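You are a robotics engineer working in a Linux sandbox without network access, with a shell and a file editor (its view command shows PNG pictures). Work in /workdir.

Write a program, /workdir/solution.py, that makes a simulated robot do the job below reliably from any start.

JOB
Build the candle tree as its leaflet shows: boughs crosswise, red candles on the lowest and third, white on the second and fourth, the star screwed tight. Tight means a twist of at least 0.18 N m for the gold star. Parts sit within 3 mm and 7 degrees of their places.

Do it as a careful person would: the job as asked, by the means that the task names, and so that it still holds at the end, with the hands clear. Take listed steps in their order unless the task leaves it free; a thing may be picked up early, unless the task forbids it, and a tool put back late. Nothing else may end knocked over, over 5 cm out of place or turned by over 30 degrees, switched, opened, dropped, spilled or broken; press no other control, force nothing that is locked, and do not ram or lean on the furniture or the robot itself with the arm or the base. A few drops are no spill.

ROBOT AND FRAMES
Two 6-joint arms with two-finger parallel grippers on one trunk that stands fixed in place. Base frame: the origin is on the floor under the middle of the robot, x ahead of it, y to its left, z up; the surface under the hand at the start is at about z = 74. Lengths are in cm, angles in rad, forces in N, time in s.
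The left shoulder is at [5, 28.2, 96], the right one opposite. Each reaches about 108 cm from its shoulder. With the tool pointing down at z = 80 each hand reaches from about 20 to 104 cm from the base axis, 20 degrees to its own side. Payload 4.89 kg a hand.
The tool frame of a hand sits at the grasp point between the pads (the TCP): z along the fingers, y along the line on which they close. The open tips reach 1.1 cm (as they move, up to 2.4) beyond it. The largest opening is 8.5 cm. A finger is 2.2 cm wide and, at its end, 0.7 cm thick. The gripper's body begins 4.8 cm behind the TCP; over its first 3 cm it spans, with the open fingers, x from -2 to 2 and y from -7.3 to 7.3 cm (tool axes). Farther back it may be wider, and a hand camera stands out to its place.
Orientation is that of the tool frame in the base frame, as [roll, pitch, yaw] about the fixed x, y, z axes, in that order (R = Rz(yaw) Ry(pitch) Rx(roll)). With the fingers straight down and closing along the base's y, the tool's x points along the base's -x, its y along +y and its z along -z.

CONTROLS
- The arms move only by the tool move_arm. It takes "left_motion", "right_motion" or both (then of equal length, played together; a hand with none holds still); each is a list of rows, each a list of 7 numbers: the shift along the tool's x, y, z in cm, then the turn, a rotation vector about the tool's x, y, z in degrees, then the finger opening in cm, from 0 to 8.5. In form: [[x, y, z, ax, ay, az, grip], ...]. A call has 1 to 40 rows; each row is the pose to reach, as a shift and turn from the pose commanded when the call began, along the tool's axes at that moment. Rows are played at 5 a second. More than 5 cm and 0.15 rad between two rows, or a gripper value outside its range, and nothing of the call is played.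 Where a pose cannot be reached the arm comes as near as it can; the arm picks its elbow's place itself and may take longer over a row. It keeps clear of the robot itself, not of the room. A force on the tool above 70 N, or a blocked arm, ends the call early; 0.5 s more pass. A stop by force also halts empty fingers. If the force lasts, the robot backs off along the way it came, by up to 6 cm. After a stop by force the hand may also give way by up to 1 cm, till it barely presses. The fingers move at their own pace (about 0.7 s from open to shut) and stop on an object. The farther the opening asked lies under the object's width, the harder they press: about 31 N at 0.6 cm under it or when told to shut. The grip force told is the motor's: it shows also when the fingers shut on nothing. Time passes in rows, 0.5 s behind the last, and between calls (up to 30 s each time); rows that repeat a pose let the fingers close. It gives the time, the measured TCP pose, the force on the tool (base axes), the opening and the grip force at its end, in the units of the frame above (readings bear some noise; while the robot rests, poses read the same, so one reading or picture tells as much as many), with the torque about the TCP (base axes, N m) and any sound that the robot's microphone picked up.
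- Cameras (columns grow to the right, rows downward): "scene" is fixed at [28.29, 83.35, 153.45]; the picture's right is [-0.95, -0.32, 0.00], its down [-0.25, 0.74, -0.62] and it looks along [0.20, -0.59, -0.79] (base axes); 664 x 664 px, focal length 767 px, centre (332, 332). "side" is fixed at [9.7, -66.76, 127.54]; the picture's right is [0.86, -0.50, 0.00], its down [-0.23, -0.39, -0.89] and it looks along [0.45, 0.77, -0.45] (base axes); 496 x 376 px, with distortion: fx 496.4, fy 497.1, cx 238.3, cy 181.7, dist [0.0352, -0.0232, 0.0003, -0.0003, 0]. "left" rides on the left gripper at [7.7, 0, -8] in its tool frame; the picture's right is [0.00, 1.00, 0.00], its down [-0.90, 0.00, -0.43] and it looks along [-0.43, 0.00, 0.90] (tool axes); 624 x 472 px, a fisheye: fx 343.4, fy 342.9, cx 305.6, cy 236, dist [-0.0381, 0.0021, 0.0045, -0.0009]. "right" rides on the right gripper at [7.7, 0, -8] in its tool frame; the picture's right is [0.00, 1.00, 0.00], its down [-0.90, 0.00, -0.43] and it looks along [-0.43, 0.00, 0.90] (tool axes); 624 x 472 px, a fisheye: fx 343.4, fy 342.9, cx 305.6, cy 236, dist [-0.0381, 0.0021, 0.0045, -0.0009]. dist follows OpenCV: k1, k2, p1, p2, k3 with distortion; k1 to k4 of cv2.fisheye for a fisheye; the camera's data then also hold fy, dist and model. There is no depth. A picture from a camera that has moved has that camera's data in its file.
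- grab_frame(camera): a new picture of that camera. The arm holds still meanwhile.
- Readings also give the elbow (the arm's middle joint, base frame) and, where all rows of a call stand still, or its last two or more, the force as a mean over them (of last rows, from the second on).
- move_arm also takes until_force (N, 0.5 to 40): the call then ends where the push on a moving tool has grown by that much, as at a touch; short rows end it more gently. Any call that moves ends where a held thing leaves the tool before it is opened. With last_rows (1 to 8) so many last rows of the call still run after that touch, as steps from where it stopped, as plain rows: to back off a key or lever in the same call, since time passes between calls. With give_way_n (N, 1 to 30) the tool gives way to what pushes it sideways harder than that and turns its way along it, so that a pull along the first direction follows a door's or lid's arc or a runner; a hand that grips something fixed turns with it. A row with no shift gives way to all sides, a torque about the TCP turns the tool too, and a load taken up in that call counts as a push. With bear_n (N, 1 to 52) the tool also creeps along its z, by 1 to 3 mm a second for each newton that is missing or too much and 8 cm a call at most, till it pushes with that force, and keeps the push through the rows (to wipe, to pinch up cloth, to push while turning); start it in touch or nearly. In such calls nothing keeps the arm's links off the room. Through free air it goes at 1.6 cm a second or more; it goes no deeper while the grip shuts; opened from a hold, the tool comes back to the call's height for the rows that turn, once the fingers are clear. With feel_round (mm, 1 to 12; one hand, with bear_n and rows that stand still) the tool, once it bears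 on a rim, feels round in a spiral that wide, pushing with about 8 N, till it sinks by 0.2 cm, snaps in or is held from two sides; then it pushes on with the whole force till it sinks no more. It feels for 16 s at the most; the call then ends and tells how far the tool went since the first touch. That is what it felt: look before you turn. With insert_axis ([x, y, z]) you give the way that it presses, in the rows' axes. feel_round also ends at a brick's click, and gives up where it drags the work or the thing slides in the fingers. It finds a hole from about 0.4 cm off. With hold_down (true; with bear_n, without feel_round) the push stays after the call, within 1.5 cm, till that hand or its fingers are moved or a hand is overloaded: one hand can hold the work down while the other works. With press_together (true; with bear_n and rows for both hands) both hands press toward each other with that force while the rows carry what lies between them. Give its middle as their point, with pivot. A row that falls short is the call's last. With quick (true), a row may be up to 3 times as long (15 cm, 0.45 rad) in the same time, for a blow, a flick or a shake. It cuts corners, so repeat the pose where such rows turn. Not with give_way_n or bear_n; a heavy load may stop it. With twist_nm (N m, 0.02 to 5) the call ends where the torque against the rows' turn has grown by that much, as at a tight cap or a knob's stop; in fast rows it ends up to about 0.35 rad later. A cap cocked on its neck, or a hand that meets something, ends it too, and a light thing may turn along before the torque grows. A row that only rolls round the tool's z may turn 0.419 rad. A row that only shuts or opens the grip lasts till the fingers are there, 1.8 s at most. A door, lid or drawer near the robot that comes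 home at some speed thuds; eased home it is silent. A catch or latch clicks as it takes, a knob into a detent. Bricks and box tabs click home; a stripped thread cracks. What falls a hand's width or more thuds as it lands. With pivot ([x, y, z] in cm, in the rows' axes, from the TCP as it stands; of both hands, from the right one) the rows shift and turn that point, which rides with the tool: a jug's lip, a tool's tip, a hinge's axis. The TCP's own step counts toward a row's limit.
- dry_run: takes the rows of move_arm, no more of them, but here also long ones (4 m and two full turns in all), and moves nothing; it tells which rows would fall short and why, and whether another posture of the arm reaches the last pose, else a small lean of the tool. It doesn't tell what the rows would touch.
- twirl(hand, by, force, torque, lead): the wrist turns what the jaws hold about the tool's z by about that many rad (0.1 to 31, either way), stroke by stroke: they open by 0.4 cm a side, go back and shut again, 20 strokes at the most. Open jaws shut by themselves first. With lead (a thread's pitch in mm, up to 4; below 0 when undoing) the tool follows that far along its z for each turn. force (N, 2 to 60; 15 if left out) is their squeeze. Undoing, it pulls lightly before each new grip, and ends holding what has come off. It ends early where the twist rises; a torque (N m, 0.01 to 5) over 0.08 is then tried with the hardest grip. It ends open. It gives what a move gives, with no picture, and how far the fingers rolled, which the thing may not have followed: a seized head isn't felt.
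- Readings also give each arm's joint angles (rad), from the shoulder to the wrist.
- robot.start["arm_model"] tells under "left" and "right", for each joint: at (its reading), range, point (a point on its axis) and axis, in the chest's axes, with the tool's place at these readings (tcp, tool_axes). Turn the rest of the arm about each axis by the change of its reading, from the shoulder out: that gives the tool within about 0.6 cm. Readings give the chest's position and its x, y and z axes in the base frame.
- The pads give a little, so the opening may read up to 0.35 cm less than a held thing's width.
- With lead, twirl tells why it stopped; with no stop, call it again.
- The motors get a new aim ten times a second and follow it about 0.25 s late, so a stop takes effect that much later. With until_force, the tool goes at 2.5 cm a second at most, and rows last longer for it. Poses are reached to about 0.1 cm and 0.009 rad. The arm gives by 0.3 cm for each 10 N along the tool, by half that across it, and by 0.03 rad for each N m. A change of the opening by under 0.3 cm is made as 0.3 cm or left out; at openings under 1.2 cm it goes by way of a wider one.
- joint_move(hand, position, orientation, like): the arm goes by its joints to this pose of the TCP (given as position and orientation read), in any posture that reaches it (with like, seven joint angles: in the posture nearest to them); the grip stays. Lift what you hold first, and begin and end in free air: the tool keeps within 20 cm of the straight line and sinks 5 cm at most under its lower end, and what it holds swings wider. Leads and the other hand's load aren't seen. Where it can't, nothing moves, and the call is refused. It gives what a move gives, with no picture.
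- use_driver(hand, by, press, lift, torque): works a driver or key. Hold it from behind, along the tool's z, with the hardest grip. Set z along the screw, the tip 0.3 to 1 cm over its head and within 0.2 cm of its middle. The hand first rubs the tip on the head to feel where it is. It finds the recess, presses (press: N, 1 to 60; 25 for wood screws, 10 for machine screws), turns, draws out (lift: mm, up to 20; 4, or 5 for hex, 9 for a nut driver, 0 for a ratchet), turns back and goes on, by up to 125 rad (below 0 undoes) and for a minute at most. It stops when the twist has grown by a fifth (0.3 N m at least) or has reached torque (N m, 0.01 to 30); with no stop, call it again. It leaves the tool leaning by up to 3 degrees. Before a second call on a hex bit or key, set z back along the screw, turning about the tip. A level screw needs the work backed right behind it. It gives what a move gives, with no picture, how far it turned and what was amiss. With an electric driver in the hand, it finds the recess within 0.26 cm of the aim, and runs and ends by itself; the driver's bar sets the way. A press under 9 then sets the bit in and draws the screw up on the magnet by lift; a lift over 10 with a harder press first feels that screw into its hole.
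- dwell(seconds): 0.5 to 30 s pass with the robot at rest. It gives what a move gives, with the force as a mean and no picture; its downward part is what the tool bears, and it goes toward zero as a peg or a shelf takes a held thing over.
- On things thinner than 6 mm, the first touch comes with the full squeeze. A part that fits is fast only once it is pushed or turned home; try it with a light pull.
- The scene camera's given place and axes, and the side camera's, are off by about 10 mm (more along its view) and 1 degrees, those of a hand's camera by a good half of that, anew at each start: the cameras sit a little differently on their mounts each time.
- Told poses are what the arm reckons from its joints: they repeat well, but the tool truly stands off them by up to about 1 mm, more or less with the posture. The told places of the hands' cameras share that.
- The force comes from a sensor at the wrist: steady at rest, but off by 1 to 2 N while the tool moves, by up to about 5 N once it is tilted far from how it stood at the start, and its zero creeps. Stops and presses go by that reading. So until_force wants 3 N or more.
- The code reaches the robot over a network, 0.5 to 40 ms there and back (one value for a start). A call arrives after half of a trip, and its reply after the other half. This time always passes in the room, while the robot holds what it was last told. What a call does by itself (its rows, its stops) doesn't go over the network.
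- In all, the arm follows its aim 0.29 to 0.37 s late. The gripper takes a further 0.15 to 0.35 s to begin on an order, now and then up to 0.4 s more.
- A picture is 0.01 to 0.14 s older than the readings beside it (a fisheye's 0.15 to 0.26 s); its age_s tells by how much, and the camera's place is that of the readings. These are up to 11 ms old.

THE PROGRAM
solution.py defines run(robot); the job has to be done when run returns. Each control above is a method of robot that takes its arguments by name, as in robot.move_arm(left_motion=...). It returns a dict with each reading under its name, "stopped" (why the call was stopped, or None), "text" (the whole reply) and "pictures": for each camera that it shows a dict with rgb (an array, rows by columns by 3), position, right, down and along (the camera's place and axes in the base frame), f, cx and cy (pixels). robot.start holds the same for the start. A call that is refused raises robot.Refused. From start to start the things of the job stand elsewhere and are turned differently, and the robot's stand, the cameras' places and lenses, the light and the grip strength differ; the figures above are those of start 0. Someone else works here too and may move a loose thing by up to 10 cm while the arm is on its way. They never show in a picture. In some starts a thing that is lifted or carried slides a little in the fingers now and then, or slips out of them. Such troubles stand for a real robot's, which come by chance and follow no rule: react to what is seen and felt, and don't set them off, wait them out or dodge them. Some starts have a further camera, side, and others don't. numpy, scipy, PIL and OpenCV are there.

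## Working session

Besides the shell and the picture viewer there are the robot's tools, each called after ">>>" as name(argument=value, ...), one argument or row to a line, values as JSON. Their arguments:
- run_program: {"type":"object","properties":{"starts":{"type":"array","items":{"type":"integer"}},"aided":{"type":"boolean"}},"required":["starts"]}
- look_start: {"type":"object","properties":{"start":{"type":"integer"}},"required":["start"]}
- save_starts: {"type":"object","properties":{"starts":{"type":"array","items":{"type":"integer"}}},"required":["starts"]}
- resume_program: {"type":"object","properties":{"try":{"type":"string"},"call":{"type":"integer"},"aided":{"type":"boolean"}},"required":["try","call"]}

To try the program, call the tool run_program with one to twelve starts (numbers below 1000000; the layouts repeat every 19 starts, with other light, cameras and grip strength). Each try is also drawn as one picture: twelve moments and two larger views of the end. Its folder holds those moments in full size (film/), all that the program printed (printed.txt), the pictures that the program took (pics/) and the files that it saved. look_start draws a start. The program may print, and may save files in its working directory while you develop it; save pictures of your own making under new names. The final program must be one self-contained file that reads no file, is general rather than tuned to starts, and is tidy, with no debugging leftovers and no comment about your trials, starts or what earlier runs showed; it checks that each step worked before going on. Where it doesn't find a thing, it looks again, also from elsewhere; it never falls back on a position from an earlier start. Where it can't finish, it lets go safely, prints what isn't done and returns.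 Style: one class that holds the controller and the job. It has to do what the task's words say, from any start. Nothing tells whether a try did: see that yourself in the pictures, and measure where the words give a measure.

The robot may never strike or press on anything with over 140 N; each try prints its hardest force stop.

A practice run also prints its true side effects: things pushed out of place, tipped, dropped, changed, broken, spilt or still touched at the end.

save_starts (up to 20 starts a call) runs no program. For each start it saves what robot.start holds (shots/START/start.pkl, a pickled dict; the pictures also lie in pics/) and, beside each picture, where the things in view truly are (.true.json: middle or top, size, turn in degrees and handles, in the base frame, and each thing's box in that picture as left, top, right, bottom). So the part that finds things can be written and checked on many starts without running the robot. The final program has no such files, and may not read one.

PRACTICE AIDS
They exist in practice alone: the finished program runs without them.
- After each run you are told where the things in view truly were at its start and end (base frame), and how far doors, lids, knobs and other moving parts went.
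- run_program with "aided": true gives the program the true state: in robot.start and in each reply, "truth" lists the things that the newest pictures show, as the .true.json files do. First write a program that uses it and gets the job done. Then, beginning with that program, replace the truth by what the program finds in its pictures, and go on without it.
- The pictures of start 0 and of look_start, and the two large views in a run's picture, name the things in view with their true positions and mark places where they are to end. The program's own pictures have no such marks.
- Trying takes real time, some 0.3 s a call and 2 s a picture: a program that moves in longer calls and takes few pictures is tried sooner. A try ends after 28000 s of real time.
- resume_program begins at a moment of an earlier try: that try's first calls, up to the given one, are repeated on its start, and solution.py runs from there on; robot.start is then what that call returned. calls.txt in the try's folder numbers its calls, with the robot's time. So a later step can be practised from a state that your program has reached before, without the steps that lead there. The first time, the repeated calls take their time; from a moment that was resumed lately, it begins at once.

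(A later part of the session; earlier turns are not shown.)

>>> run_program(
  starts=[17,19,20,22,30,33,37,29],
)

```text
start 17: the program ran to its end; ended at 1336 s after 798 calls; force stops 0; side effects: none; picture: runs/023_start17/film.png
truly, at the start (base frame, cm): red tree stand middle [56.8, 7.2, 85.5], turned -75.0 degrees; longest green bough middle [50.2, 34.9, 74.6], turned -15.0 degrees; red candle middle [55.2, -6.5, 77.3], turned 102.0 degrees; red candle middle [60.6, -9.9, 77.3], turned 102.0 degrees; wooden bead middle [43.3, 5.8, 75.2], turned -18.0 degrees; long green bough middle [47.5, 52.7, 74.6], turned 175.0 degrees; white candle middle [57.1, -15.3, 77.3], turned 102.0 degrees; white candle middle [62.5, -18.7, 77.3], turned 102.0 degrees; wooden bead middle [39.3, -8.8, 75.2], turned 22.0 degrees; middle green bough middle [53.7, 21.6, 74.6], turned -14.0 degrees; red candle middle [58.1, -19.7, 77.3], turned 102.0 degrees; red candle middle [59.6, -5.5, 77.3], turned 102.0 degrees; wooden bead middle [67.8, -29.5, 75.2], turned -152.0 degrees; short green bough middle [39.9, 44.3, 74.6], turned -174.0 degrees; white candle middle [56.2, -10.9, 77.3], turned 102.0 degrees; white candle middle [61.5, -14.3, 77.3], turned 102.0 degrees
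truly, at the end (base frame, cm): red tree stand middle [54.5, 8.2, 85.5], turned -77.0 degrees; longest green bough middle [54.5, 8.1, 77.8], turned 13.0 degrees; red candle middle [65.6, 10.8, 80.2], turned 129.0 degrees; red candle middle [47.4, 6.5, 87.6], turned 112.0 degrees; wooden bead middle [54.6, 8.2, 90.7], turned -18.0 degrees; long green bough middle [54.6, 8.2, 81.5], turned -77.0 degrees; white candle middle [53.5, 13.4, 91.3], turned 57.0 degrees; white candle middle [56.7, -1.0, 83.9], turned 102.0 degrees; wooden bead middle [54.5, 8.1, 94.4], turned 108.0 degrees; middle green bough middle [54.6, 8.1, 85.2], turned 13.0 degrees; red candle middle [61.8, 9.7, 87.6], turned 115.0 degrees; red candle middle [43.5, 5.5, 80.2], turned 57.0 degrees; wooden bead middle [54.5, 8.1, 83.3], turned 175.0 degrees; short green bough middle [54.6, 8.1, 88.9], turned -78.0 degrees; white candle middle [52.5, 17.3, 83.9], turned 102.0 degrees; white candle middle [55.7, 2.9, 91.3], turned 55.0 degrees
Trying again: the fingers missed the 18 cm bough.
The candle tree is built and its star is tight.

start 19: the program ran to its end; ended at 1188 s after 692 calls; force stops 0; side effects: none; picture: runs/023_start19/film.png
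truly, at the start (base frame, cm): red tree stand middle [50.3, 9.1, 85.5], turned 103.0 degrees; longest green bough middle [54.9, 44.5, 74.6], turned 3.0 degrees; red candle middle [64.8, -1.9, 77.3], turned 87.0 degrees; red candle middle [69.0, -6.6, 77.3], turned 87.0 degrees; wooden bead middle [56.3, 23.2, 75.2], turned 64.0 degrees; long green bough middle [50.7, 56.7, 74.6], turned -4.0 degrees; white candle middle [64.3, -10.9, 77.3], turned 87.0 degrees; white candle middle [68.5, -15.6, 77.3], turned 87.0 degrees; wooden bead middle [38.4, -16.8, 75.2], turned 76.0 degrees; middle green bough middle [62.6, 32.1, 74.6], turned -8.0 degrees; red candle middle [64.0, -15.4, 77.3], turned 87.0 degrees; red candle middle [69.3, -2.1, 77.3], turned 87.0 degrees; wooden bead middle [79.0, -14.2, 75.2], turned -139.0 degrees; short green bough middle [64.3, 50.5, 74.6], turned 0.0 degrees; white candle middle [64.5, -6.4, 77.3], turned 87.0 degrees; white candle middle [68.8, -11.1, 77.3], turned 87.0 degrees
truly, at the end (base frame, cm): red tree stand middle [50.3, 9.1, 85.5], turned 103.0 degrees; longest green bough middle [50.3, 9.1, 77.8], turned -77.0 degrees; red candle middle [47.7, 20.3, 80.2], turned 87.0 degrees; red candle middle [51.9, 1.9, 87.6], turned 10.0 degrees; wooden bead middle [50.3, 9.1, 79.6], turned 164.0 degrees; long green bough middle [50.3, 9.1, 81.5], turned -167.0 degrees; white candle middle [59.4, 11.3, 83.9], turned 52.0 degrees; white candle middle [45.0, 8.0, 91.3], turned 58.0 degrees; wooden bead middle [50.3, 9.1, 87.0], turned 121.0 degrees; middle green bough middle [50.3, 9.1, 85.2], turned 103.0 degrees; red candle middle [52.8, -2.0, 80.2], turned 57.0 degrees; red candle middle [48.6, 16.4, 87.6], turned 51.0 degrees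; wooden bead middle [50.2, 9.2, 90.7], turned 116.0 degrees; short green bough middle [50.2, 9.1, 88.9], turned 12.0 degrees; white candle middle [41.1, 7.0, 83.9], turned -33.0 degrees; white candle middle [55.5, 10.3, 91.3], turned 98.0 degrees
The candle tree is built and its star is tight.

start 20: the program ran to its end; ended at 1294 s after 750 calls; force stops 0; side effects: none; picture: runs/023_start20/film.png
truly, at the start (base frame, cm): red tree stand middle [45.4, 18.3, 85.5], turned 96.0 degrees; longest green bough middle [47.0, 49.3, 74.6], turned 5.0 degrees; red candle middle [58.2, 0.8, 77.3], turned 90.0 degrees; red candle middle [62.7, -3.7, 77.3], turned 90.0 degrees; wooden bead middle [52.0, -13.5, 75.2], turned 12.0 degrees; long green bough middle [44.2, 62.2, 74.6], turned 168.0 degrees; white candle middle [58.2, -8.2, 77.3], turned 90.0 degrees; white candle middle [62.7, -12.7, 77.3], turned 90.0 degrees; wooden bead middle [43.7, -0.4, 75.2], turned -51.0 degrees; middle green bough middle [61.2, 27.5, 74.6], turned -68.0 degrees; red candle middle [58.2, -12.7, 77.3], turned 90.0 degrees; red candle middle [62.7, 0.8, 77.3], turned 90.0 degrees; wooden bead middle [43.1, 5.6, 75.2], turned -6.0 degrees; short green bough middle [50.1, 55.3, 74.6], turned 0.0 degrees; white candle middle [58.2, -3.7, 77.3], turned 90.0 degrees; white candle middle [62.7, -8.2, 77.3], turned 90.0 degrees
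truly, at the end (base frame, cm): red tree stand middle [45.4, 18.3, 85.5], turned 96.0 degrees; longest green bough middle [45.3, 18.4, 77.8], turned 96.0 degrees; red candle middle [44.2, 29.7, 80.2], turned 141.0 degrees; red candle middle [46.1, 11.0, 87.6], turned 6.0 degrees; wooden bead middle [45.4, 18.3, 87.0], turned 94.0 degrees; long green bough middle [45.4, 18.3, 81.5], turned 6.0 degrees; white candle middle [40.0, 17.7, 91.3], turned 64.0 degrees; white candle middle [36.0, 17.4, 83.9], turned 51.0 degrees; wooden bead middle [45.4, 18.3, 83.3], turned 19.0 degrees; middle green bough middle [45.3, 18.4, 85.2], turned -84.0 degrees; red candle middle [46.5, 7.0, 80.2], turned 140.0 degrees; red candle middle [44.6, 25.7, 87.6], turned 6.0 degrees; wooden bead middle [45.4, 18.3, 90.7], turned -1.0 degrees; short green bough middle [45.4, 18.3, 88.9], turned -174.0 degrees; white candle middle [54.7, 19.2, 83.9], turned 51.0 degrees; white candle middle [50.7, 18.9, 91.3], turned 66.0 degrees
Trying again: the bead is not where it was.
The candle tree is built and its star is tight.

start 22: the program ran to its end; ended at 1322 s after 783 calls; force stops 0; side effects: none; picture: runs/023_start22/film.png
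truly, at the start (base frame, cm): red tree stand middle [51.3, 13.0, 85.5], turned 138.0 degrees; longest green bough middle [54.8, 39.1, 74.6], turned 1.0 degrees; red candle middle [58.6, -10.2, 77.3], turned 90.0 degrees; red candle middle [63.1, -14.7, 77.3], turned 90.0 degrees; wooden bead middle [34.5, 24.4, 75.2], turned 115.0 degrees; long green bough middle [47.9, 50.9, 74.6], turned -1.0 degrees; white candle middle [58.6, -19.2, 77.3], turned 90.0 degrees; white candle middle [63.1, -23.7, 77.3], turned 90.0 degrees; wooden bead middle [50.2, -24.1, 75.2], turned -123.0 degrees; middle green bough middle [49.2, 26.1, 74.6], turned -1.0 degrees; red candle middle [58.6, -23.7, 77.3], turned 90.0 degrees; red candle middle [63.1, -10.2, 77.3], turned 90.0 degrees; wooden bead middle [44.9, -26.7, 75.2], turned 2.0 degrees; short green bough middle [52.2, 45.1, 74.6], turned 0.0 degrees; white candle middle [58.6, -14.7, 77.3], turned 90.0 degrees; white candle middle [63.1, -19.2, 77.3], turned 90.0 degrees
truly, at the end (base frame, cm): red tree stand middle [51.4, 13.0, 85.5], turned 139.0 degrees; longest green bough middle [51.4, 13.1, 77.8], turned -41.0 degrees; red candle middle [45.8, 17.8, 87.6], turned 74.0 degrees; red candle middle [60.0, 5.7, 80.2], turned 138.0 degrees; wooden bead middle [51.4, 13.1, 83.3], turned 42.0 degrees; long green bough middle [51.4, 13.0, 81.5], turned -131.0 degrees; white candle middle [55.0, 17.0, 91.3], turned 122.0 degrees; white candle middle [45.2, 6.0, 83.9], turned 49.0 degrees; wooden bead middle [51.4, 13.1, 90.7], turned -55.0 degrees; middle green bough middle [51.4, 13.0, 85.2], turned -41.0 degrees; red candle middle [42.7, 20.5, 80.2], turned -176.0 degrees; red candle middle [57.0, 8.2, 87.6], turned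 93.0 degrees; wooden bead middle [51.4, 13.0, 87.0], turned 88.0 degrees; short green bough middle [51.4, 13.0, 88.9], turned 48.0 degrees; white candle middle [57.6, 20.1, 83.9], turned 34.0 degrees; white candle middle [47.8, 9.0, 91.3], turned 124.0 degrees
Trying again: the 26 cm bough does not go down the post.
The candle tree is built and its star is tight.

start 30: the program ran to its end; ended at 1223 s after 736 calls; force stops 0; side effects: none; picture: runs/023_start30/film.png
truly, at the start (base frame, cm): red tree stand middle [63.8, 12.4, 85.5], turned 167.0 degrees; longest green bough middle [60.9, 49.9, 74.6], turned 2.0 degrees; red candle middle [63.2, 0.8, 77.3], turned 90.0 degrees; red candle middle [67.7, -3.7, 77.3], turned 90.0 degrees; wooden bead middle [51.4, 25.3, 75.2], turned 94.0 degrees; long green bough middle [57.6, 61.0, 74.6], turned -1.0 degrees; white candle middle [63.2, -8.2, 77.3], turned 90.0 degrees; white candle middle [67.7, -12.7, 77.3], turned 90.0 degrees; wooden bead middle [51.9, -3.2, 75.2], turned 141.0 degrees; middle green bough middle [54.9, 44.2, 74.6], turned -2.0 degrees; red candle middle [63.2, -12.7, 77.3], turned 90.0 degrees; red candle middle [67.7, 0.8, 77.3], turned 90.0 degrees; wooden bead middle [40.9, 9.5, 75.2], turned 104.0 degrees; short green bough middle [50.5, 55.8, 74.6], turned 1.0 degrees; white candle middle [63.2, -3.7, 77.3], turned 90.0 degrees; white candle middle [67.7, -8.2, 77.3], turned 90.0 degrees
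truly, at the end (base frame, cm): red tree stand middle [63.9, 16.9, 85.5], turned 166.0 degrees; longest green bough middle [63.8, 16.9, 77.8], turned -104.0 degrees; red candle middle [61.1, 5.8, 80.2], turned 138.0 degrees; red candle middle [61.9, 9.7, 87.6], turned 75.0 degrees; wooden bead middle [63.9, 16.9, 79.6], turned 173.0 degrees; long green bough middle [63.9, 16.9, 81.5], turned 166.0 degrees; white candle middle [73.0, 14.5, 83.9], turned -179.0 degrees; white candle middle [58.6, 18.2, 91.3], turned -16.0 degrees; wooden bead middle [63.9, 16.9, 90.7], turned -144.0 degrees; middle green bough middle [63.9, 16.9, 85.2], turned 75.0 degrees; red candle middle [65.8, 24.1, 87.6], turned 120.0 degrees; red candle middle [66.5, 27.9, 80.2], turned 32.0 degrees; wooden bead middle [63.9, 16.9, 87.0], turned 165.0 degrees; short green bough middle [63.8, 16.9, 88.9], turned 165.0 degrees; white candle middle [54.8, 19.2, 83.9], turned 121.0 degrees; white candle middle [69.0, 15.4, 91.3], turned 74.0 degrees
The candle tree is built and its star is tight.

start 33: the program ran to its end; ended at 1407 s after 841 calls; force stops 0; side effects: none; picture: runs/023_start33/film.png
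truly, at the start (base frame, cm): red tree stand middle [54.7, 15.8, 85.5], turned -135.0 degrees; longest green bough middle [53.8, 48.5, 74.6], turned -170.0 degrees; red candle middle [62.1, 0.3, 77.3], turned 85.0 degrees; red candle middle [66.2, -4.6, 77.3], turned 85.0 degrees; wooden bead middle [41.4, 5.3, 75.2], turned 121.0 degrees; long green bough middle [50.8, 60.5, 74.6], turned 0.0 degrees; white candle middle [61.4, -8.7, 77.3], turned 85.0 degrees; white candle middle [65.5, -13.5, 77.3], turned 85.0 degrees; wooden bead middle [52.6, -3.0, 75.2], turned -50.0 degrees; middle green bough middle [50.8, 35.3, 74.6], turned 175.0 degrees; red candle middle [61.0, -13.2, 77.3], turned 85.0 degrees; red candle middle [66.6, -0.1, 77.3], turned 85.0 degrees; wooden bead middle [54.5, -12.1, 75.2], turned -177.0 degrees; short green bough middle [53.0, 55.4, 74.6], turned 0.0 degrees; white candle middle [61.7, -4.2, 77.3], turned 85.0 degrees; white candle middle [65.8, -9.1, 77.3], turned 85.0 degrees
truly, at the end (base frame, cm): red tree stand middle [54.7, 15.8, 85.5], turned -136.0 degrees; longest green bough middle [54.7, 15.8, 77.8], turned 135.0 degrees; red candle middle [46.7, 23.9, 80.2], turned 128.0 degrees; red candle middle [59.8, 10.5, 87.6], turned 42.0 degrees; wooden bead middle [54.8, 15.9, 83.3], turned 86.0 degrees; long green bough middle [54.7, 15.9, 81.5], turned -136.0 degrees; white candle middle [61.5, 22.4, 83.9], turned 41.0 degrees; white candle middle [50.8, 12.0, 91.3], turned 88.0 degrees; wooden bead middle [54.8, 15.8, 87.0], turned -5.0 degrees; middle green bough middle [54.7, 15.8, 85.2], turned 134.0 degrees; red candle middle [49.6, 21.2, 87.6], turned 80.0 degrees; red candle middle [62.7, 7.7, 80.2], turned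 89.0 degrees; wooden bead middle [54.8, 15.9, 90.7], turned -90.0 degrees; short green bough middle [54.7, 15.8, 88.9], turned -136.0 degrees; white candle middle [48.0, 9.4, 83.9], turned 37.0 degrees; white candle middle [58.6, 19.6, 91.3], turned 97.0 degrees
Trying again: the 22 cm bough slipped out of the fingers.
Trying again: the 18 cm bough slipped out of the fingers.
Trying again: the 18 cm bough slipped out of the fingers.
The candle tree is built and its star is tight.

start 37: the program ran to its end; ended at 1260 s after 748 calls; force stops 0; side effects: none; picture: runs/023_start37/film.png
truly, at the start (base frame, cm): red tree stand middle [52.7, 9.0, 85.5], turned 2.0 degrees; longest green bough middle [62.3, 30.9, 74.6], turned 88.0 degrees; red candle middle [57.7, -8.6, 77.3], turned 96.0 degrees; red candle middle [62.6, -12.6, 77.3], turned 96.0 degrees; wooden bead middle [53.7, -28.6, 75.2], turned -106.0 degrees; long green bough middle [42.3, 51.9, 74.6], turned -2.0 degrees; white candle middle [58.6, -17.5, 77.3], turned 96.0 degrees; white candle middle [63.6, -21.5, 77.3], turned 96.0 degrees; wooden bead middle [43.6, -20.3, 75.2], turned 138.0 degrees; middle green bough middle [36.9, 2.4, 74.6], turned -75.0 degrees; red candle middle [59.1, -22.0, 77.3], turned 96.0 degrees; red candle middle [62.2, -8.1, 77.3], turned 96.0 degrees; wooden bead middle [50.9, -4.5, 75.2], turned 2.0 degrees; short green bough middle [46.1, 39.6, 74.6], turned 9.0 degrees; white candle middle [58.2, -13.0, 77.3], turned 96.0 degrees; white candle middle [63.1, -17.0, 77.3], turned 96.0 degrees
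truly, at the end (base frame, cm): red tree stand middle [52.8, 9.0, 85.5], turned 1.0 degrees; longest green bough middle [52.7, 9.0, 77.8], turned -90.0 degrees; red candle middle [52.7, -2.4, 80.2], turned 100.0 degrees; red candle middle [52.7, 1.6, 87.6], turned -179.0 degrees; wooden bead middle [52.7, 9.0, 94.4], turned -106.0 degrees; long green bough middle [52.7, 8.9, 81.5], turned -180.0 degrees; white candle middle [43.3, 8.9, 83.9], turned 48.0 degrees; white candle middle [47.3, 9.0, 91.3], turned 136.0 degrees; wooden bead middle [52.8, 9.0, 87.0], turned -149.0 degrees; middle green bough middle [52.7, 9.0, 85.2], turned 90.0 degrees; red candle middle [52.7, 16.4, 87.6], turned 54.0 degrees; red candle middle [52.7, 20.4, 80.2], turned 137.0 degrees; wooden bead middle [52.7, 9.0, 79.6], turned 105.0 degrees; short green bough middle [52.7, 9.0, 88.9], turned -1.0 degrees; white candle middle [62.1, 9.0, 83.9], turned 55.0 degrees; white candle middle [58.1, 8.9, 91.3], turned 98.0 degrees
The candle tree is built and its star is tight.

start 29: the program ran to its end; ended at 1241 s after 1039 calls; force stops 0; side effects: none; picture: runs/023_start29/film.png
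truly, at the start (base frame, cm): red tree stand middle [38.8, 27.1, 85.5], turned 178.0 degrees; longest green bough middle [57.3, 54.7, 74.6], turned -4.0 degrees; red candle middle [51.6, 2.9, 77.3], turned 73.0 degrees; red candle middle [54.6, -2.7, 77.3], turned 73.0 degrees; wooden bead middle [49.8, 23.3, 75.2], turned -102.0 degrees; long green bough middle [42.6, 67.3, 74.6], turned 2.0 degrees; white candle middle [49.0, -5.7, 77.3], turned 73.0 degrees; white candle middle [52.0, -11.3, 77.3], turned 73.0 degrees; wooden bead middle [39.7, 15.1, 75.2], turned 147.0 degrees; middle green bough middle [38.7, 41.7, 74.6], turned 24.0 degrees; red candle middle [47.7, -10.0, 77.3], turned 73.0 degrees; red candle middle [55.9, 1.6, 77.3], turned 73.0 degrees; wooden bead middle [61.2, -17.6, 75.2], turned 5.0 degrees; short green bough middle [48.1, 62.2, 74.6], turned -1.0 degrees; white candle middle [50.3, -1.4, 77.3], turned 73.0 degrees; white candle middle [53.3, -7.0, 77.3], turned 73.0 degrees
truly, at the end (base frame, cm): red tree stand middle [38.8, 27.1, 85.5], turned 178.0 degrees; longest green bough middle [38.7, 27.1, 77.8], turned -92.0 degrees; red candle middle [39.1, 38.5, 80.2], turned 42.0 degrees; red candle middle [54.6, -2.7, 77.3], turned 73.0 degrees; wooden bead middle [38.8, 27.1, 79.6], turned 75.0 degrees; long green bough middle [38.8, 27.1, 81.5], turned -1.0 degrees; white candle middle [49.0, -5.7, 77.3], turned 73.0 degrees; white candle middle [71.0, -17.0, 76.7], turned 78.0 degrees; wooden bead middle [38.1, 3.9, 75.2], turned 148.0 degrees; middle green bough middle [47.0, 46.0, 74.6], turned -21.0 degrees; red candle middle [38.4, 15.7, 80.2], turned 42.0 degrees; red candle middle [55.9, 1.6, 77.3], turned 73.0 degrees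; wooden bead middle [61.2, -17.6, 75.2], turned 5.0 degrees; short green bough middle [48.1, 62.2, 74.6], turned -1.0 degrees; white candle middle [48.2, 27.0, 83.9], turned 133.0 degrees; white candle middle [53.3, -7.0, 77.3], turned 73.0 degrees
The job is not done: the work makes no headway. Not on the tree: 18 cm bough, 14 cm bough, 10 cm bough, star, white candle, red candle, white candle, red candle, white candle, bead, bead, bead
```

```bash
cd /workdir && python dev/rep.py 023
```

```text
== 023_start17 19  t 1139 cpu 89 twist 13 [0.24, 0.25, 0.26]
   tree=0.66 loc.stand=0.79 newest=0.64 loc.bead=0.6 loc.bough=0.63 held=0.0 push=3.5 sits=0.0 loc.red=0.87 bough=0.73 loc.white=0.65 loc.star=0.77 pass=0.7
   #0 aside stand [54.63 8.12 0. ] 0.55; #0 aside bead [35. -2. 1.25] -0.06; #4 aside 18 cm bough [47. 31. 0.6] 0.06; #4 !the fingers missed the 18 cm bough.; #10 sits red candle [ 0. -0. -0. -0. 0. -0.] 0.00 0.00; #13 seated True 0.18 [ 0; #18 plan star 0 Non; star 22.25; #19 PRINT The candle tree is built and its star is tight.
== 023_start19 19  t 988 cpu 72 twist 12 [0.22, 0.24, 0.27]
   tree=0.72 loc.bough=0.88 newest=0.58 held=0.0 push=2.6 sits=0.75 loc.bead=0.7 loc.red=0.95 bough=0.85 loc.white=0.65 loc.star=0.8 pass=0.77
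   #8 slid [-0.07, 0.04, -0.14, -0.02, 4.05, -0.11]; #18 plan star 0 Non; star 22.24; #19 PRINT The candle tree is built and its star is tight.
== 023_start20 19  t 1115 cpu 80 twist 10 [-0.12, 0.22, 0.26]
   tree=0.73 loc.bead=0.34 newest=0.02 loc.bough=0.87 held=0.78 push=3.8 sits=0.71 loc.red=0.85 bough=0.87 loc.star=0.77 loc.white=0.67 pass=0.61
   #0 plan 26 cm bough 18 ('left', 3.32; #0 aside bead [38. -8. 1.25] 0.16; #0 plan 26 cm bough 18 ('left', 3.32; #4 aside star [ 74. -11. 1.1] 0.13; #9 slid [-0.05, 0.01, 0.05, -0.0, 2.13, 0.0]; #17 !the bead is not where it was.; #18 plan star 0 Non; star 22.17; #19 PRINT The candle tree is built and its star is tight.
== 023_start22 19  t 1135 cpu 76 twist 11 [0.24, 0.25, 0.27]
   tree=0.69 loc.bough=0.66 newest=0.56 held=0.0 push=4.5 sits=0.0 loc.bead=0.64 loc.red=0.91 bough=0.83 loc.white=0.59 loc.star=0.85 pass=0.72
   #0 aside 18 cm bough [77. 40. 0.6] 0.44; #0 snag 20.36; #0 snag 20.35; #0 seated False 17.78 [; #0 !the 26 cm bough does not go down the post.; #10 sits red candle [-0. 0. -0. -0. -0. 0.] 0.00 0.00; #14 rise 0.48; #18 plan star 0 Non; star 23.07; star 23.28; star 23.17; star 23.06; star 22.24; #19 PRINT The candle tree is built and its star is tight.
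== 023_start29 7  t 575 cpu 59 twist 0 []
   tree=0.59 loc.bough=0.88 newest=0.51 loc.bead=0.67 held=0.53 push=3.9 sits=0.54 loc.red=0.87 bough=0.81 loc.white=0.59
   #0 aside 18 cm bough [47. 46. 0.6] -0.13; #0 aside bead [38. 4. 1.25] 0.11; #4 plan 22 cm bough 0 Non; #4 aside 22 cm bough [32. -5. 0.6] 0.03; #4 plan 22 cm bough 24 ('right', 3.24; #6 rise 0.74; #6 rise 0.79; #6 sits white candle [ 0.01 -0.01 0.13 -0.07 0.85 0.02] 0.54 0.00; #7 dry x12; #7 plan white candle 216 Non; #7 aside white candle [65. -8. 2.65] 0.19; #7 dry x12; #7 plan white candle 216 Non; #7 aside white candle [ 71. -17. 2.65] -0.08; #7 dry x12; #7 plan white candle 216 Non; #7 aside white candle [ 71. -29. 2.65] -0.16; #7 dry x12; #7 plan white candle 204 Non; #7 aside white candle [ 71. -17. 2.65] -0.27; #7 dry x12; #7 plan white candle 216 Non; #7 aside white candle [ 71. -29. 2.65] -0.16; #7 dry x12; #7 plan white candle 204 Non; #7 aside white candle [ 71. -17. 2.65] -0.28; #7 dry x12; #7 plan white candle 216 Non; #7 aside white candle [ 71. -29. 2.65] -0.16; #7 dry x12
== 023_start30 19  t 1039 cpu 79 twist 11 [0.21, 0.25, 0.26]
   tree=0.66 loc.stand=0.84 newest=0.54 loc.bough=0.88 held=0.0 push=5.0 sits=0.0 loc.bead=0.67 loc.red=0.86 bough=0.82 loc.white=0.61 loc.star=0.8 pass=0.76
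   #0 aside stand [63.88 16.97 0. ] 0.49; #10 sits red candle [-0. -0. 0. -0. -0. -0.] 0.00 0.00; #18 plan star 0 Non; star 22.15; #19 PRINT The candle tree is built and its star is tight.
== 023_start33 19  t 1211 cpu 98 twist 12 [0.23, 0.25, 0.26]
   tree=0.76 loc.bough=0.9 newest=0.54 held=0.0 push=3.0 sits=0.0 loc.bead=0.76 loc.red=0.9 bough=0.88 loc.white=0.57 loc.star=0.7 pass=0.51
   #0 seated True 0.21 [-0; #4 HEARD heard: thud; #4 !the 22 cm bough slipped out of the fingers.; #4 sits 22 cm bough [ 0.02 -0.03 0.29 0.19 1.02 -0.43] 0.07 0.14; #4 seated True 0.16 [0.; #5 aside 10 cm bough [41. 46. 0.6] 0.97; #8 !the 18 cm bough slipped out of the fingers.; #8 sits 18 cm bough [-0.15 0.09 -1.02 -1.41 -2.65 4.68] 0.26 0.39; #8 !the 18 cm bough slipped out of the fingers.; #8 sits 18 cm bough [-0.08 0.1 -1.08 -1.76 -3.82 5.09] 0.24 0.37; #10 rise 0.57; #10 sits red candle [ 0. 0. 0. -0. -0. -0.] 0.00 0.00; #18 plan star 0 Non; star 22.31; #19 PRINT The candle tree is built and its star is tight.
== 023_start37 19  t 1075 cpu 77 twist 11 [0.21, 0.24, 0.26]
   tree=0.71 loc.bead=0.69 newest=0.66 loc.bough=0.89 held=0.0 push=3.2 sits=0.0 loc.red=0.91 bough=0.79 loc.white=0.64 loc.star=0.87 pass=0.5
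   #0 aside bead [ 47. -11. 1.25] 0.06; #0 aside bead [53. 31. 1.25] -0.09; #4 slid [0.0, 0.01, -0.12, -0.09, 2.18, -0.09]; #11 sits red candle [-0. 0. 0. 0. 0. -0.] 0.00 0.00; #12 plan 14 cm bough 16 ('right', 3.51; #13 slid [0.02, 0.04, 0.21, 0.01, -0.6, 0.0]; #13 seated True -0.18 [ ; #18 plan star 0 Non; #18 slid [0.02, -0.07, -0.01, -0.07, 2.03, 0.0]; #18 slid [0.01, -0.19, -0.58, -2.1, -0.01, 0.0]; star 22.09; #19 PRINT The candle tree is built and its star is tight.
```

View /workdir/runs/023_start29/film.png

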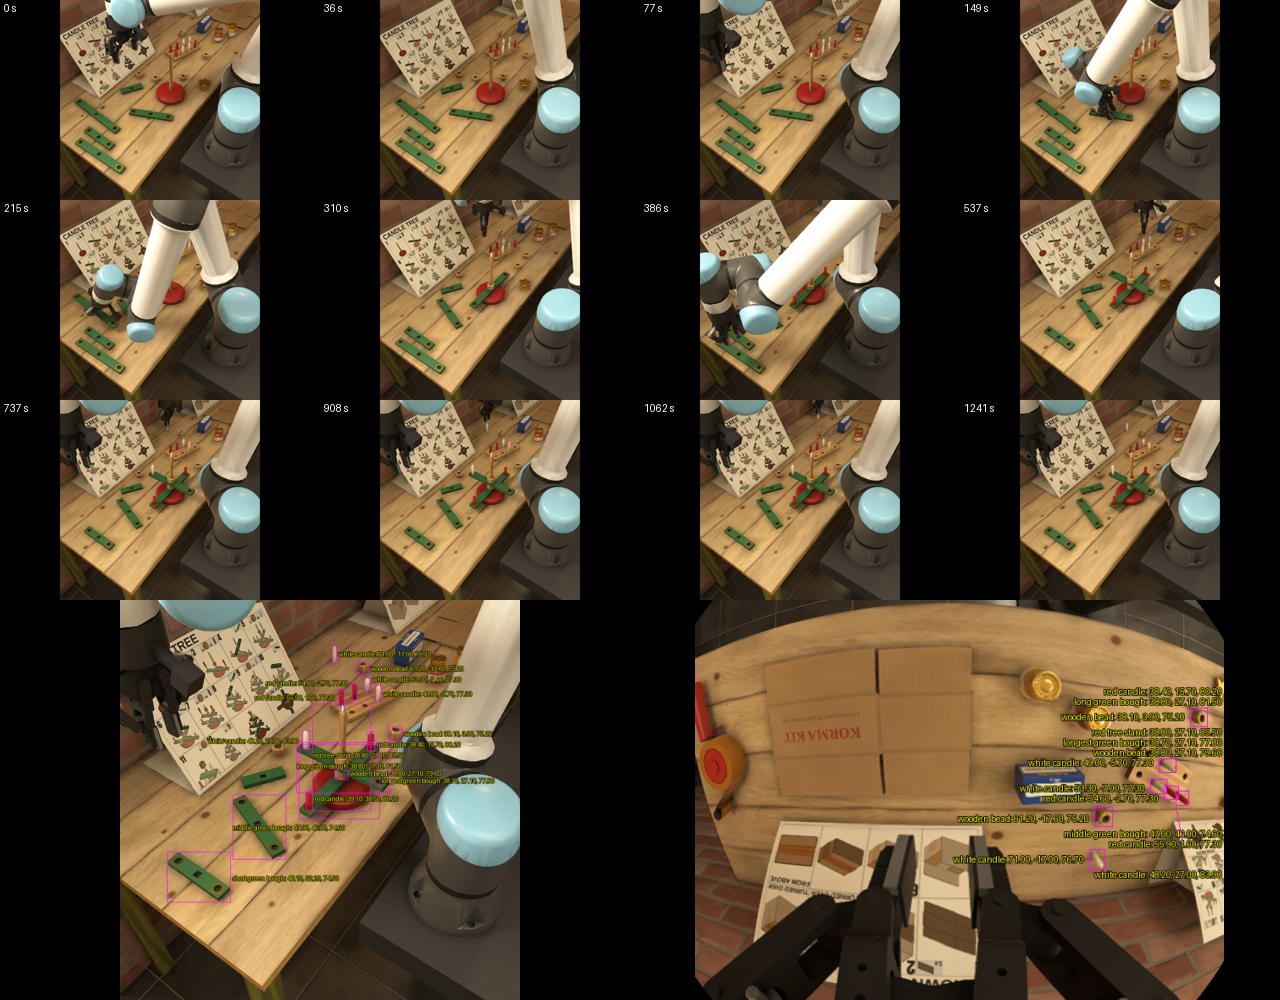

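```bash
cd /workdir && grep -n "^dry\|^unreachable\|^plan" runs/023_start29/log.txt | cut -c1-260 | head -50; grep -h "^dry" runs/0*/log.txt | sed 's/[0-9.]\+/N/g' | sort | uniq -c | sort -rn | head; grep -n "^plan" runs/019_start10/log.txt | cut -c1-220
```

```text
154:plan 26 cm bough 14 ('left', 1.86, [array([ 54.64,  54.93,   2.9 ,  -1.12, -29.99,  -4.19]), array([ 38.84,  29.71,   6.1 , -23.89, -23.29, -89.16])])
182:plan 26 cm bough 14 ('left', 1.86, [array([ 54.64,  54.93,   2.9 ,  -1.12, -29.99,  -4.19]), array([ 38.84,  29.71,   6.1 , -23.89, -23.29, -89.16])])
210:plan 26 cm bough 14 ('left', 1.86, [array([ 54.64,  54.93,   2.9 ,  -1.12, -29.99,  -4.19]), array([ 38.84,  29.71,   6.1 , -23.89, -23.29, -89.16])])
256:plan bead 120 ('left', -1.06, [array([ 49.77,  22.21,   2.83,  29.6 , -29.83,  85.96]), array([  39.2 ,   28.07,    7.23,  -35.13,  -26.26, -102.02])])
303:plan red candle 288 ('left', 0.75, [array([51.58,  2.89,  6.  ,  0.  ,  0.  , 30.  ]), array([39.06, 38.59,  8.9 , -0.  ,  0.  , -1.45])])
339:planted [0. 0. 0.] [ 0.03  0.01  0.19  0.2  -0.24  0.22] []
349:plan red candle 216 ('right', 0.21, [array([ 47.6 , -10.  ,   6.  ,   0.  ,  -0.  ,  29.97]), array([38.43, 15.77,  8.92, -0.05,  0.16, -1.63])])
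384:planted [0. 0. 0.] [ 0.04  0.05  0.16  0.07 -0.35 -0.09] []
393:plan 22 cm bough 0 None
420:plan 22 cm bough 24 ('right', 3.24, [array([ 31.84,  -0.57,   2.91, -16.27, -16.7 , -86.91]), array([ 43.16,  26.99,   9.8 ,  32.54,  -0.41, 175.58])])
464:plan bead 82 ('right', 1.78, [array([ 37.72,  -6.09,   2.83,  -0.27, -38.  ,  -0.78]), array([ 38.66,  25.84,  10.93,  29.27, -30.02,  85.  ])])
509:plan white candle 288 ('left', 0.71, [array([50.19, -1.35,  6.  ,  0.  ,  0.  , 30.49]), array([48.06, 26.77, 12.6 , -0.  ,  0.  , 88.55])])
544:planted [0. 0. 0.] [-0.03 -0.04  0.74 -4.2   0.71 -0.02] []
551:planted [0.1 0.  0. ] [ 0.   -0.1   0.79 -4.37  0.43  0.08] []
558:planted [0.05 0.09 0.  ] [-0.07 -0.11  0.3  -1.45  0.35 -1.44] []
568:dry right hand would fall short: row 8, 9 (row 8: the arm would meet the other arm; short by 9.7 cm and 0.0 rad; another posture of the arm reaches the last pose)
569:unreachable right [array([ 51.87, -11.26,   6.  ]), array([29.36, 27.14, 12.69])]
570:dry right hand would fall short: row 8, 9 (row 8: the arm would meet the other arm; short by 9.7 cm and 0.0 rad; another posture of the arm reaches the last pose)
571:unreachable right [array([48.87, -5.64,  6.  ]), array([29.36, 27.14, 12.69])]
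572:dry right hand would fall short: row 8 (row 8: the arm would meet the other arm; short by 4.6 cm and 0.0 rad; another posture of the arm reaches the last pose)
573:unreachable right [array([ 51.87, -11.26,   6.  ]), array([29.36, 27.14, 12.69])]
574:dry right hand would fall short: row 8 (row 8: the arm would meet the other arm; short by 4.6 cm and 0.0 rad; another posture of the arm reaches the last pose)
575:unreachable right [array([48.87, -5.64,  6.  ]), array([29.36, 27.14, 12.69])]
576:dry right hand would fall short: row 9, 10 (row 9: the arm would meet the other arm; short by 9.7 cm and 0.0 rad; another posture of the arm reaches the last pose)
577:unreachable right [array([ 51.87, -11.26,   6.  ]), array([29.36, 27.14, 12.69])]
578:dry right hand would fall short: row 8, 9 (row 8: the arm would meet the other arm; short by 9.7 cm and 0.0 rad; another posture of the arm reaches the last pose)
579:unreachable right [array([48.87, -5.64,  6.  ]), array([29.36, 27.14, 12.69])]
580:dry right hand would fall short: row 8, 9 (row 8: the arm would meet the other arm; short by 9.7 cm and 0.0 rad; another posture of the arm reaches the last pose)
581:unreachable right [array([48.87, -5.64,  6.  ]), array([29.36, 27.14, 12.69])]
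582:dry right hand would fall short: row 8 (row 8: the arm would meet the other arm; short by 4.6 cm and 0.0 rad; another posture of the arm reaches the last pose)
583:unreachable right [array([ 51.87, -11.26,   6.  ]), array([29.36, 27.14, 12.69])]
584:dry right hand would fall short: row 8, 9 (row 8: the arm would meet the other arm; short by 9.7 cm and 0.0 rad; another posture of the arm reaches the last pose)
585:unreachable right [array([53.18, -6.95,  6.  ]), array([29.36, 27.14, 12.69])]
586:dry right hand would fall short: row 8 (row 8: the arm would meet the other arm; short by 4.6 cm and 0.0 rad; another posture of the arm reaches the last pose)
587:unreachable right [array([48.87, -5.64,  6.  ]), array([29.36, 27.14, 12.69])]
588:dry right hand would fall short: row 8 (row 8: the arm would meet the other arm; short by 4.6 cm and 0.0 rad; another posture of the arm reaches the last pose)
589:unreachable right [array([48.87, -5.64,  6.  ]), array([29.36, 27.14, 12.69])]
590:dry right hand would fall short: row 8, 9 (row 8: the arm would meet the other arm; short by 9.7 cm and 0.0 rad; another posture of the arm reaches the last pose)
591:unreachable right [array([ 51.87, -11.26,   6.  ]), array([29.36, 27.14, 12.69])]
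592:plan white candle 216 None
616:dry right hand would fall short: row 7, 8 (row 7: the arm would meet the other arm; short by 10.0 cm and 0.0 rad; another posture of the arm reaches the last pose)
617:unreachable right [array([65.04, -8.01,  5.4 ]), array([29.36, 27.14, 12.69])]
618:dry right hand would fall short: row 7, 8 (row 7: the arm would meet the other arm; short by 4.7 cm and 0.0 rad; another posture of the arm reaches the last pose)
619:unreachable right [array([65.04, -8.01,  5.4 ]), array([29.36, 27.14, 12.69])]
620:dry right hand would fall short: row 8, 9 (row 8: the arm would meet the other arm; short by 10.0 cm and 0.0 rad; another posture of the arm reaches the last pose)
621:unreachable right [array([65.04, -8.01,  5.4 ]), array([29.36, 27.14, 12.69])]
622:dry right hand would fall short: row 7, 8 (row 7: the arm would meet the other arm; short by 10.0 cm and 0.0 rad; another posture of the arm reaches the last pose)
623:unreachable right [array([65.04, -8.01,  5.4 ]), array([29.36, 27.14, 12.69])]
624:dry right hand would fall short: row 8, 9 (row 8: the arm would meet the other arm; short by 4.7 cm and 0.0 rad; another posture of the arm reaches the last pose)
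625:unreachable right [array([65.04, -8.01,  5.4 ]), array([29.36, 27.14, 12.69])]
    188 dry right hand would fall short: row N, N (row N: the arm would meet the other arm; short by N cm and N rad; another posture of the arm reaches the last pose)
    126 dry right hand would fall short: row N, N, N, N (row N: joint N at its end (N is at the shoulder); short by N cm and N rad; another posture of the arm reaches the last pose)
    105 dry right hand would fall short: row N (row N: the arm would meet the other arm; short by N cm and N rad; another posture of the arm reaches the last pose)
     56 dry right hand would fall short: row N, N, N (row N: joint N at its end (N is at the shoulder); short by N cm and N rad; another posture of the arm reaches the last pose)
     16 dry right hand would fall short: row N, N, N, N, N (row N: the arm would meet the other arm; short by N cm and N rad; no clear posture reaches the last pose from here)
     14 dry right hand would fall short: row N, N, N, N, N (row N: joint N at its end (N is at the shoulder); short by N cm and N rad; another posture of the arm reaches the last pose)
     11 dry right hand would fall short: row N, N, N, N, N, N (row N: the arm would meet the other arm; short by N cm and N rad; no clear posture reaches the last pose from here)
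      6 dry right hand would fall short: row N, N, N, N (row N: the arm would meet the other arm; short by N cm and N rad; another posture of the arm reaches the last pose)
      6 dry right hand would fall short: row N, N, N (row N: the arm would meet the other arm; short by N cm and N rad; another posture of the arm reaches the last pose)
      3 dry left hand would fall short: row N, N (row N: the arm would meet the robot's body; short by N cm and N rad; another posture of the arm reaches the last pose)
154:plan 26 cm bough 0 None
184:plan 26 cm bough 12 ('right', 3.08, [array([ 68.15,  -7.69,   2.92,  -9.12, -19.63, -49.14]), array([ 43.11,  26.87,   6.1 ,  32.42,  -0.61, 174.9 ])])
211:plan 26 cm bough 12 ('right', 3.08, [array([ 68.15,  -7.69,   2.92,  -9.12, -19.63, -49.14]), array([ 43.11,  26.87,   6.1 ,  32.42,  -0.61, 174.9 ])])
259:plan bead 106 ('left', -0.78, [array([ 38.64,  14.55,   2.83,  10.08, -37.09,  29.28]), array([ 38.98,  26.01,   7.23,  33.95, -27.08,  98.6 ])])
304:plan red candle 288 ('left', 0.42, [array([51.62,  3.  ,  6.  ,  0.  ,  0.  , 29.77]), array([50.07, 26.67,  8.9 ,  0.  ,  0.  , 87.84])])
340:planted [0. 0. 0.] [-0.07  0.03  0.2  -0.44 -0.27 -0.43] [0, 0, 0, 0]
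347:plan red candle 288 ('left', -3.23, [array([50.04, 26.72,  9.02,  0.02,  0.09, 27.93]), array([50.11, 26.81,  8.83,  0.21,  0.63, 88.36])])
380:planted [0. 0. 0.] [-0.04 -0.03  0.21 -0.41 -0.6  -0.01] [0, 0, 0, 0]
387:plan red candle 288 ('left', -3.2, [array([50.06, 26.7 ,  9.14,  0.22, -0.19, 43.38]), array([ 50.07,  26.79,   8.93,  -0.52,   0.01, -91.61])])
420:planted [0. 0. 0.] [-0.02  0.03  0.16  0.16 -0.01  0.18] [0, 0, 0, 0]
438:plan red candle 180 ('right', 1.47, [array([56.26,  2.01,  5.91, -8.59, 20.86, 44.21]), array([ 27.45,  26.91,   8.88,  14.78,  18.93, -75.94])])
475:planted [0. 0. 0.] [-0.   -0.04  0.15  0.08 -0.25  0.47] [0, 0, 0, 0]
485:plan 22 cm bough 26 ('left', 1.81, [array([ 38.21,  67.09,   2.9 ,   0.34, -21.  ,   1.86]), array([ 38.64,  22.78,   9.8 ,  16.08, -16.7 ,  86.78])])
509:plan 22 cm bough 26 ('left', 1.81, [array([ 38.21,  67.09,   2.9 ,   0.34, -21.  ,   1.86]), array([ 38.64,  22.78,   9.8 ,  16.08, -16.7 ,  86.78])])
569:plan 22 cm bough 28 ('left', 1.84, [array([ 37.8 ,  67.11,   2.9 ,   0.3 , -21.  ,   1.6 ]), array([ 38.64,  22.78,   9.8 ,  16.08, -16.7 ,  86.78])])
613:plan bead 86 ('right', 1.78, [array([ 37.8 ,  -6.01,   2.83,   0.13, -38.  ,   0.37]), array([ 38.64,  25.9 ,  10.93,  29.04, -30.15,  84.33])])
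656:plan white candle 288 ('right', 0.61, [array([ 51.96, -11.14,   6.  ,   0.  ,   0.  ,  30.12]), array([38.38, 17.76, 12.6 , -0.  ,  0.  , 42.85])])
692:planted [0. 0. 0.] [ 0.06 -0.01  0.14  0.06  0.08  0.23] [0, 0, 0, 0]
702:plan white candle 216 ('left', 0.83, [array([50.24, -1.22,  6.  ,  0.  ,  0.  , 30.09]), array([39.04, 36.6 , 12.68,  0.1 , -0.08, -2.02])])
737:planted [0. 0. 0.] [ 0.02 -0.02  0.22 -0.25 -0.36  0.1 ] [0, 0, 0, 0]
746:plan 18 cm bough 0 None
771:plan 18 cm bough 2 ('left', 3.64, [array([50.27, 49.47,  2.92,  2.24, -9.82, 23.22]), array([ 32.55,  27.28,  13.5 ,  -0.19, -10.  ,  -2.15])])
815:plan bead 62 ('right', 1.91, [array([ 62.19, -18.16,   2.83,  49.07, -13.33, 142.5 ]), array([ 38.64,  25.85,  14.63,  29.04, -30.15,  84.33])])
858:plan red candle 144 ('right', 0.88, [array([47.69, -9.92,  6.  ,  0.  ,  0.  , 29.94]), array([31.34, 27.43, 16.3 ,  0.  ,  0.  , 42.84])])
894:planted [0. 0. 0.] [-0.05  0.03  0.14  0.14  0.46  0.  ] [0, 0, 0, 0]
904:plan red candle 72 ('left', 1.01, [array([54.58, -2.62,  6.  ,  0.  ,  0.  , 30.21]), array([46.12, 26.9 , 16.32,  0.12,  0.07, 42.81])])
939:planted [0. 0. 0.] [ 0.01  0.02  0.16  0.1   0.01 -0.16] [0, 0, 0, 0]
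948:plan 14 cm bough 32 ('left', 0.17, [array([ 50.64,  62.04,   2.9 ,  46.35,  -0.39, 172.98]), array([ 38.61,  24.47,  17.2 ,  22.95, -23.83,  85.66])])
990:plan bead 34 ('left', 1.71, [array([ 55.38,  11.99,   2.81,  19.73, -34.45,  57.67]), array([ 38.62,  25.9 ,  18.33,  29.04, -30.15,  84.33])])
1033:plan white candle 144 ('right', 0.74, [array([ 53.29,  -6.84,   6.  ,  -0.  ,   0.  , -15.36]), array([38.47, 21.67, 20.  ,  0.  ,  0.  , 57.85])])
1068:planted [0. 0. 0.] [ 0.02 -0.05  0.15  0.01 -0.22  0.92] [0, 0, 0, 0]
1078:plan white candle 72 ('left', 0.83, [array([48.96, -5.52,  6.  , -0.  ,  0.  ,  0.08]), array([38.94, 32.57, 20.08,  0.09, -0.18, 57.32])])
1113:planted [0. 0. 0.] [ 0.03 -0.04  0.24 -0.38  0.16  0.13] [0, 0, 0, 0]
1122:plan 10 cm bough 12 ('left', -0.12, [array([  55.25,   34.34,    2.9 ,    0.  ,    0.  , -123.18]), array([38.73, 27.05, 20.9 ,  0.  ,  0.  , -2.15])])
1164:plan bead 52 ('left', 0.17, [array([58.05, 25.46,  2.85,  0.  , -0.  , 30.18]), array([38.72, 27.05, 22.05,  0.  ,  0.  , -2.15])])
1204:plan star 0 None
1438:plan white candle 0 None
1440:plan white candle 0 None
1442:plan white candle 0 None
1444:plan white candle 0 None
1491:plan white candle 0 None
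1493:plan white candle 0 None
1540:plan white candle 0 None
1542:plan white candle 0 None
1544:plan white candle 0 None
```

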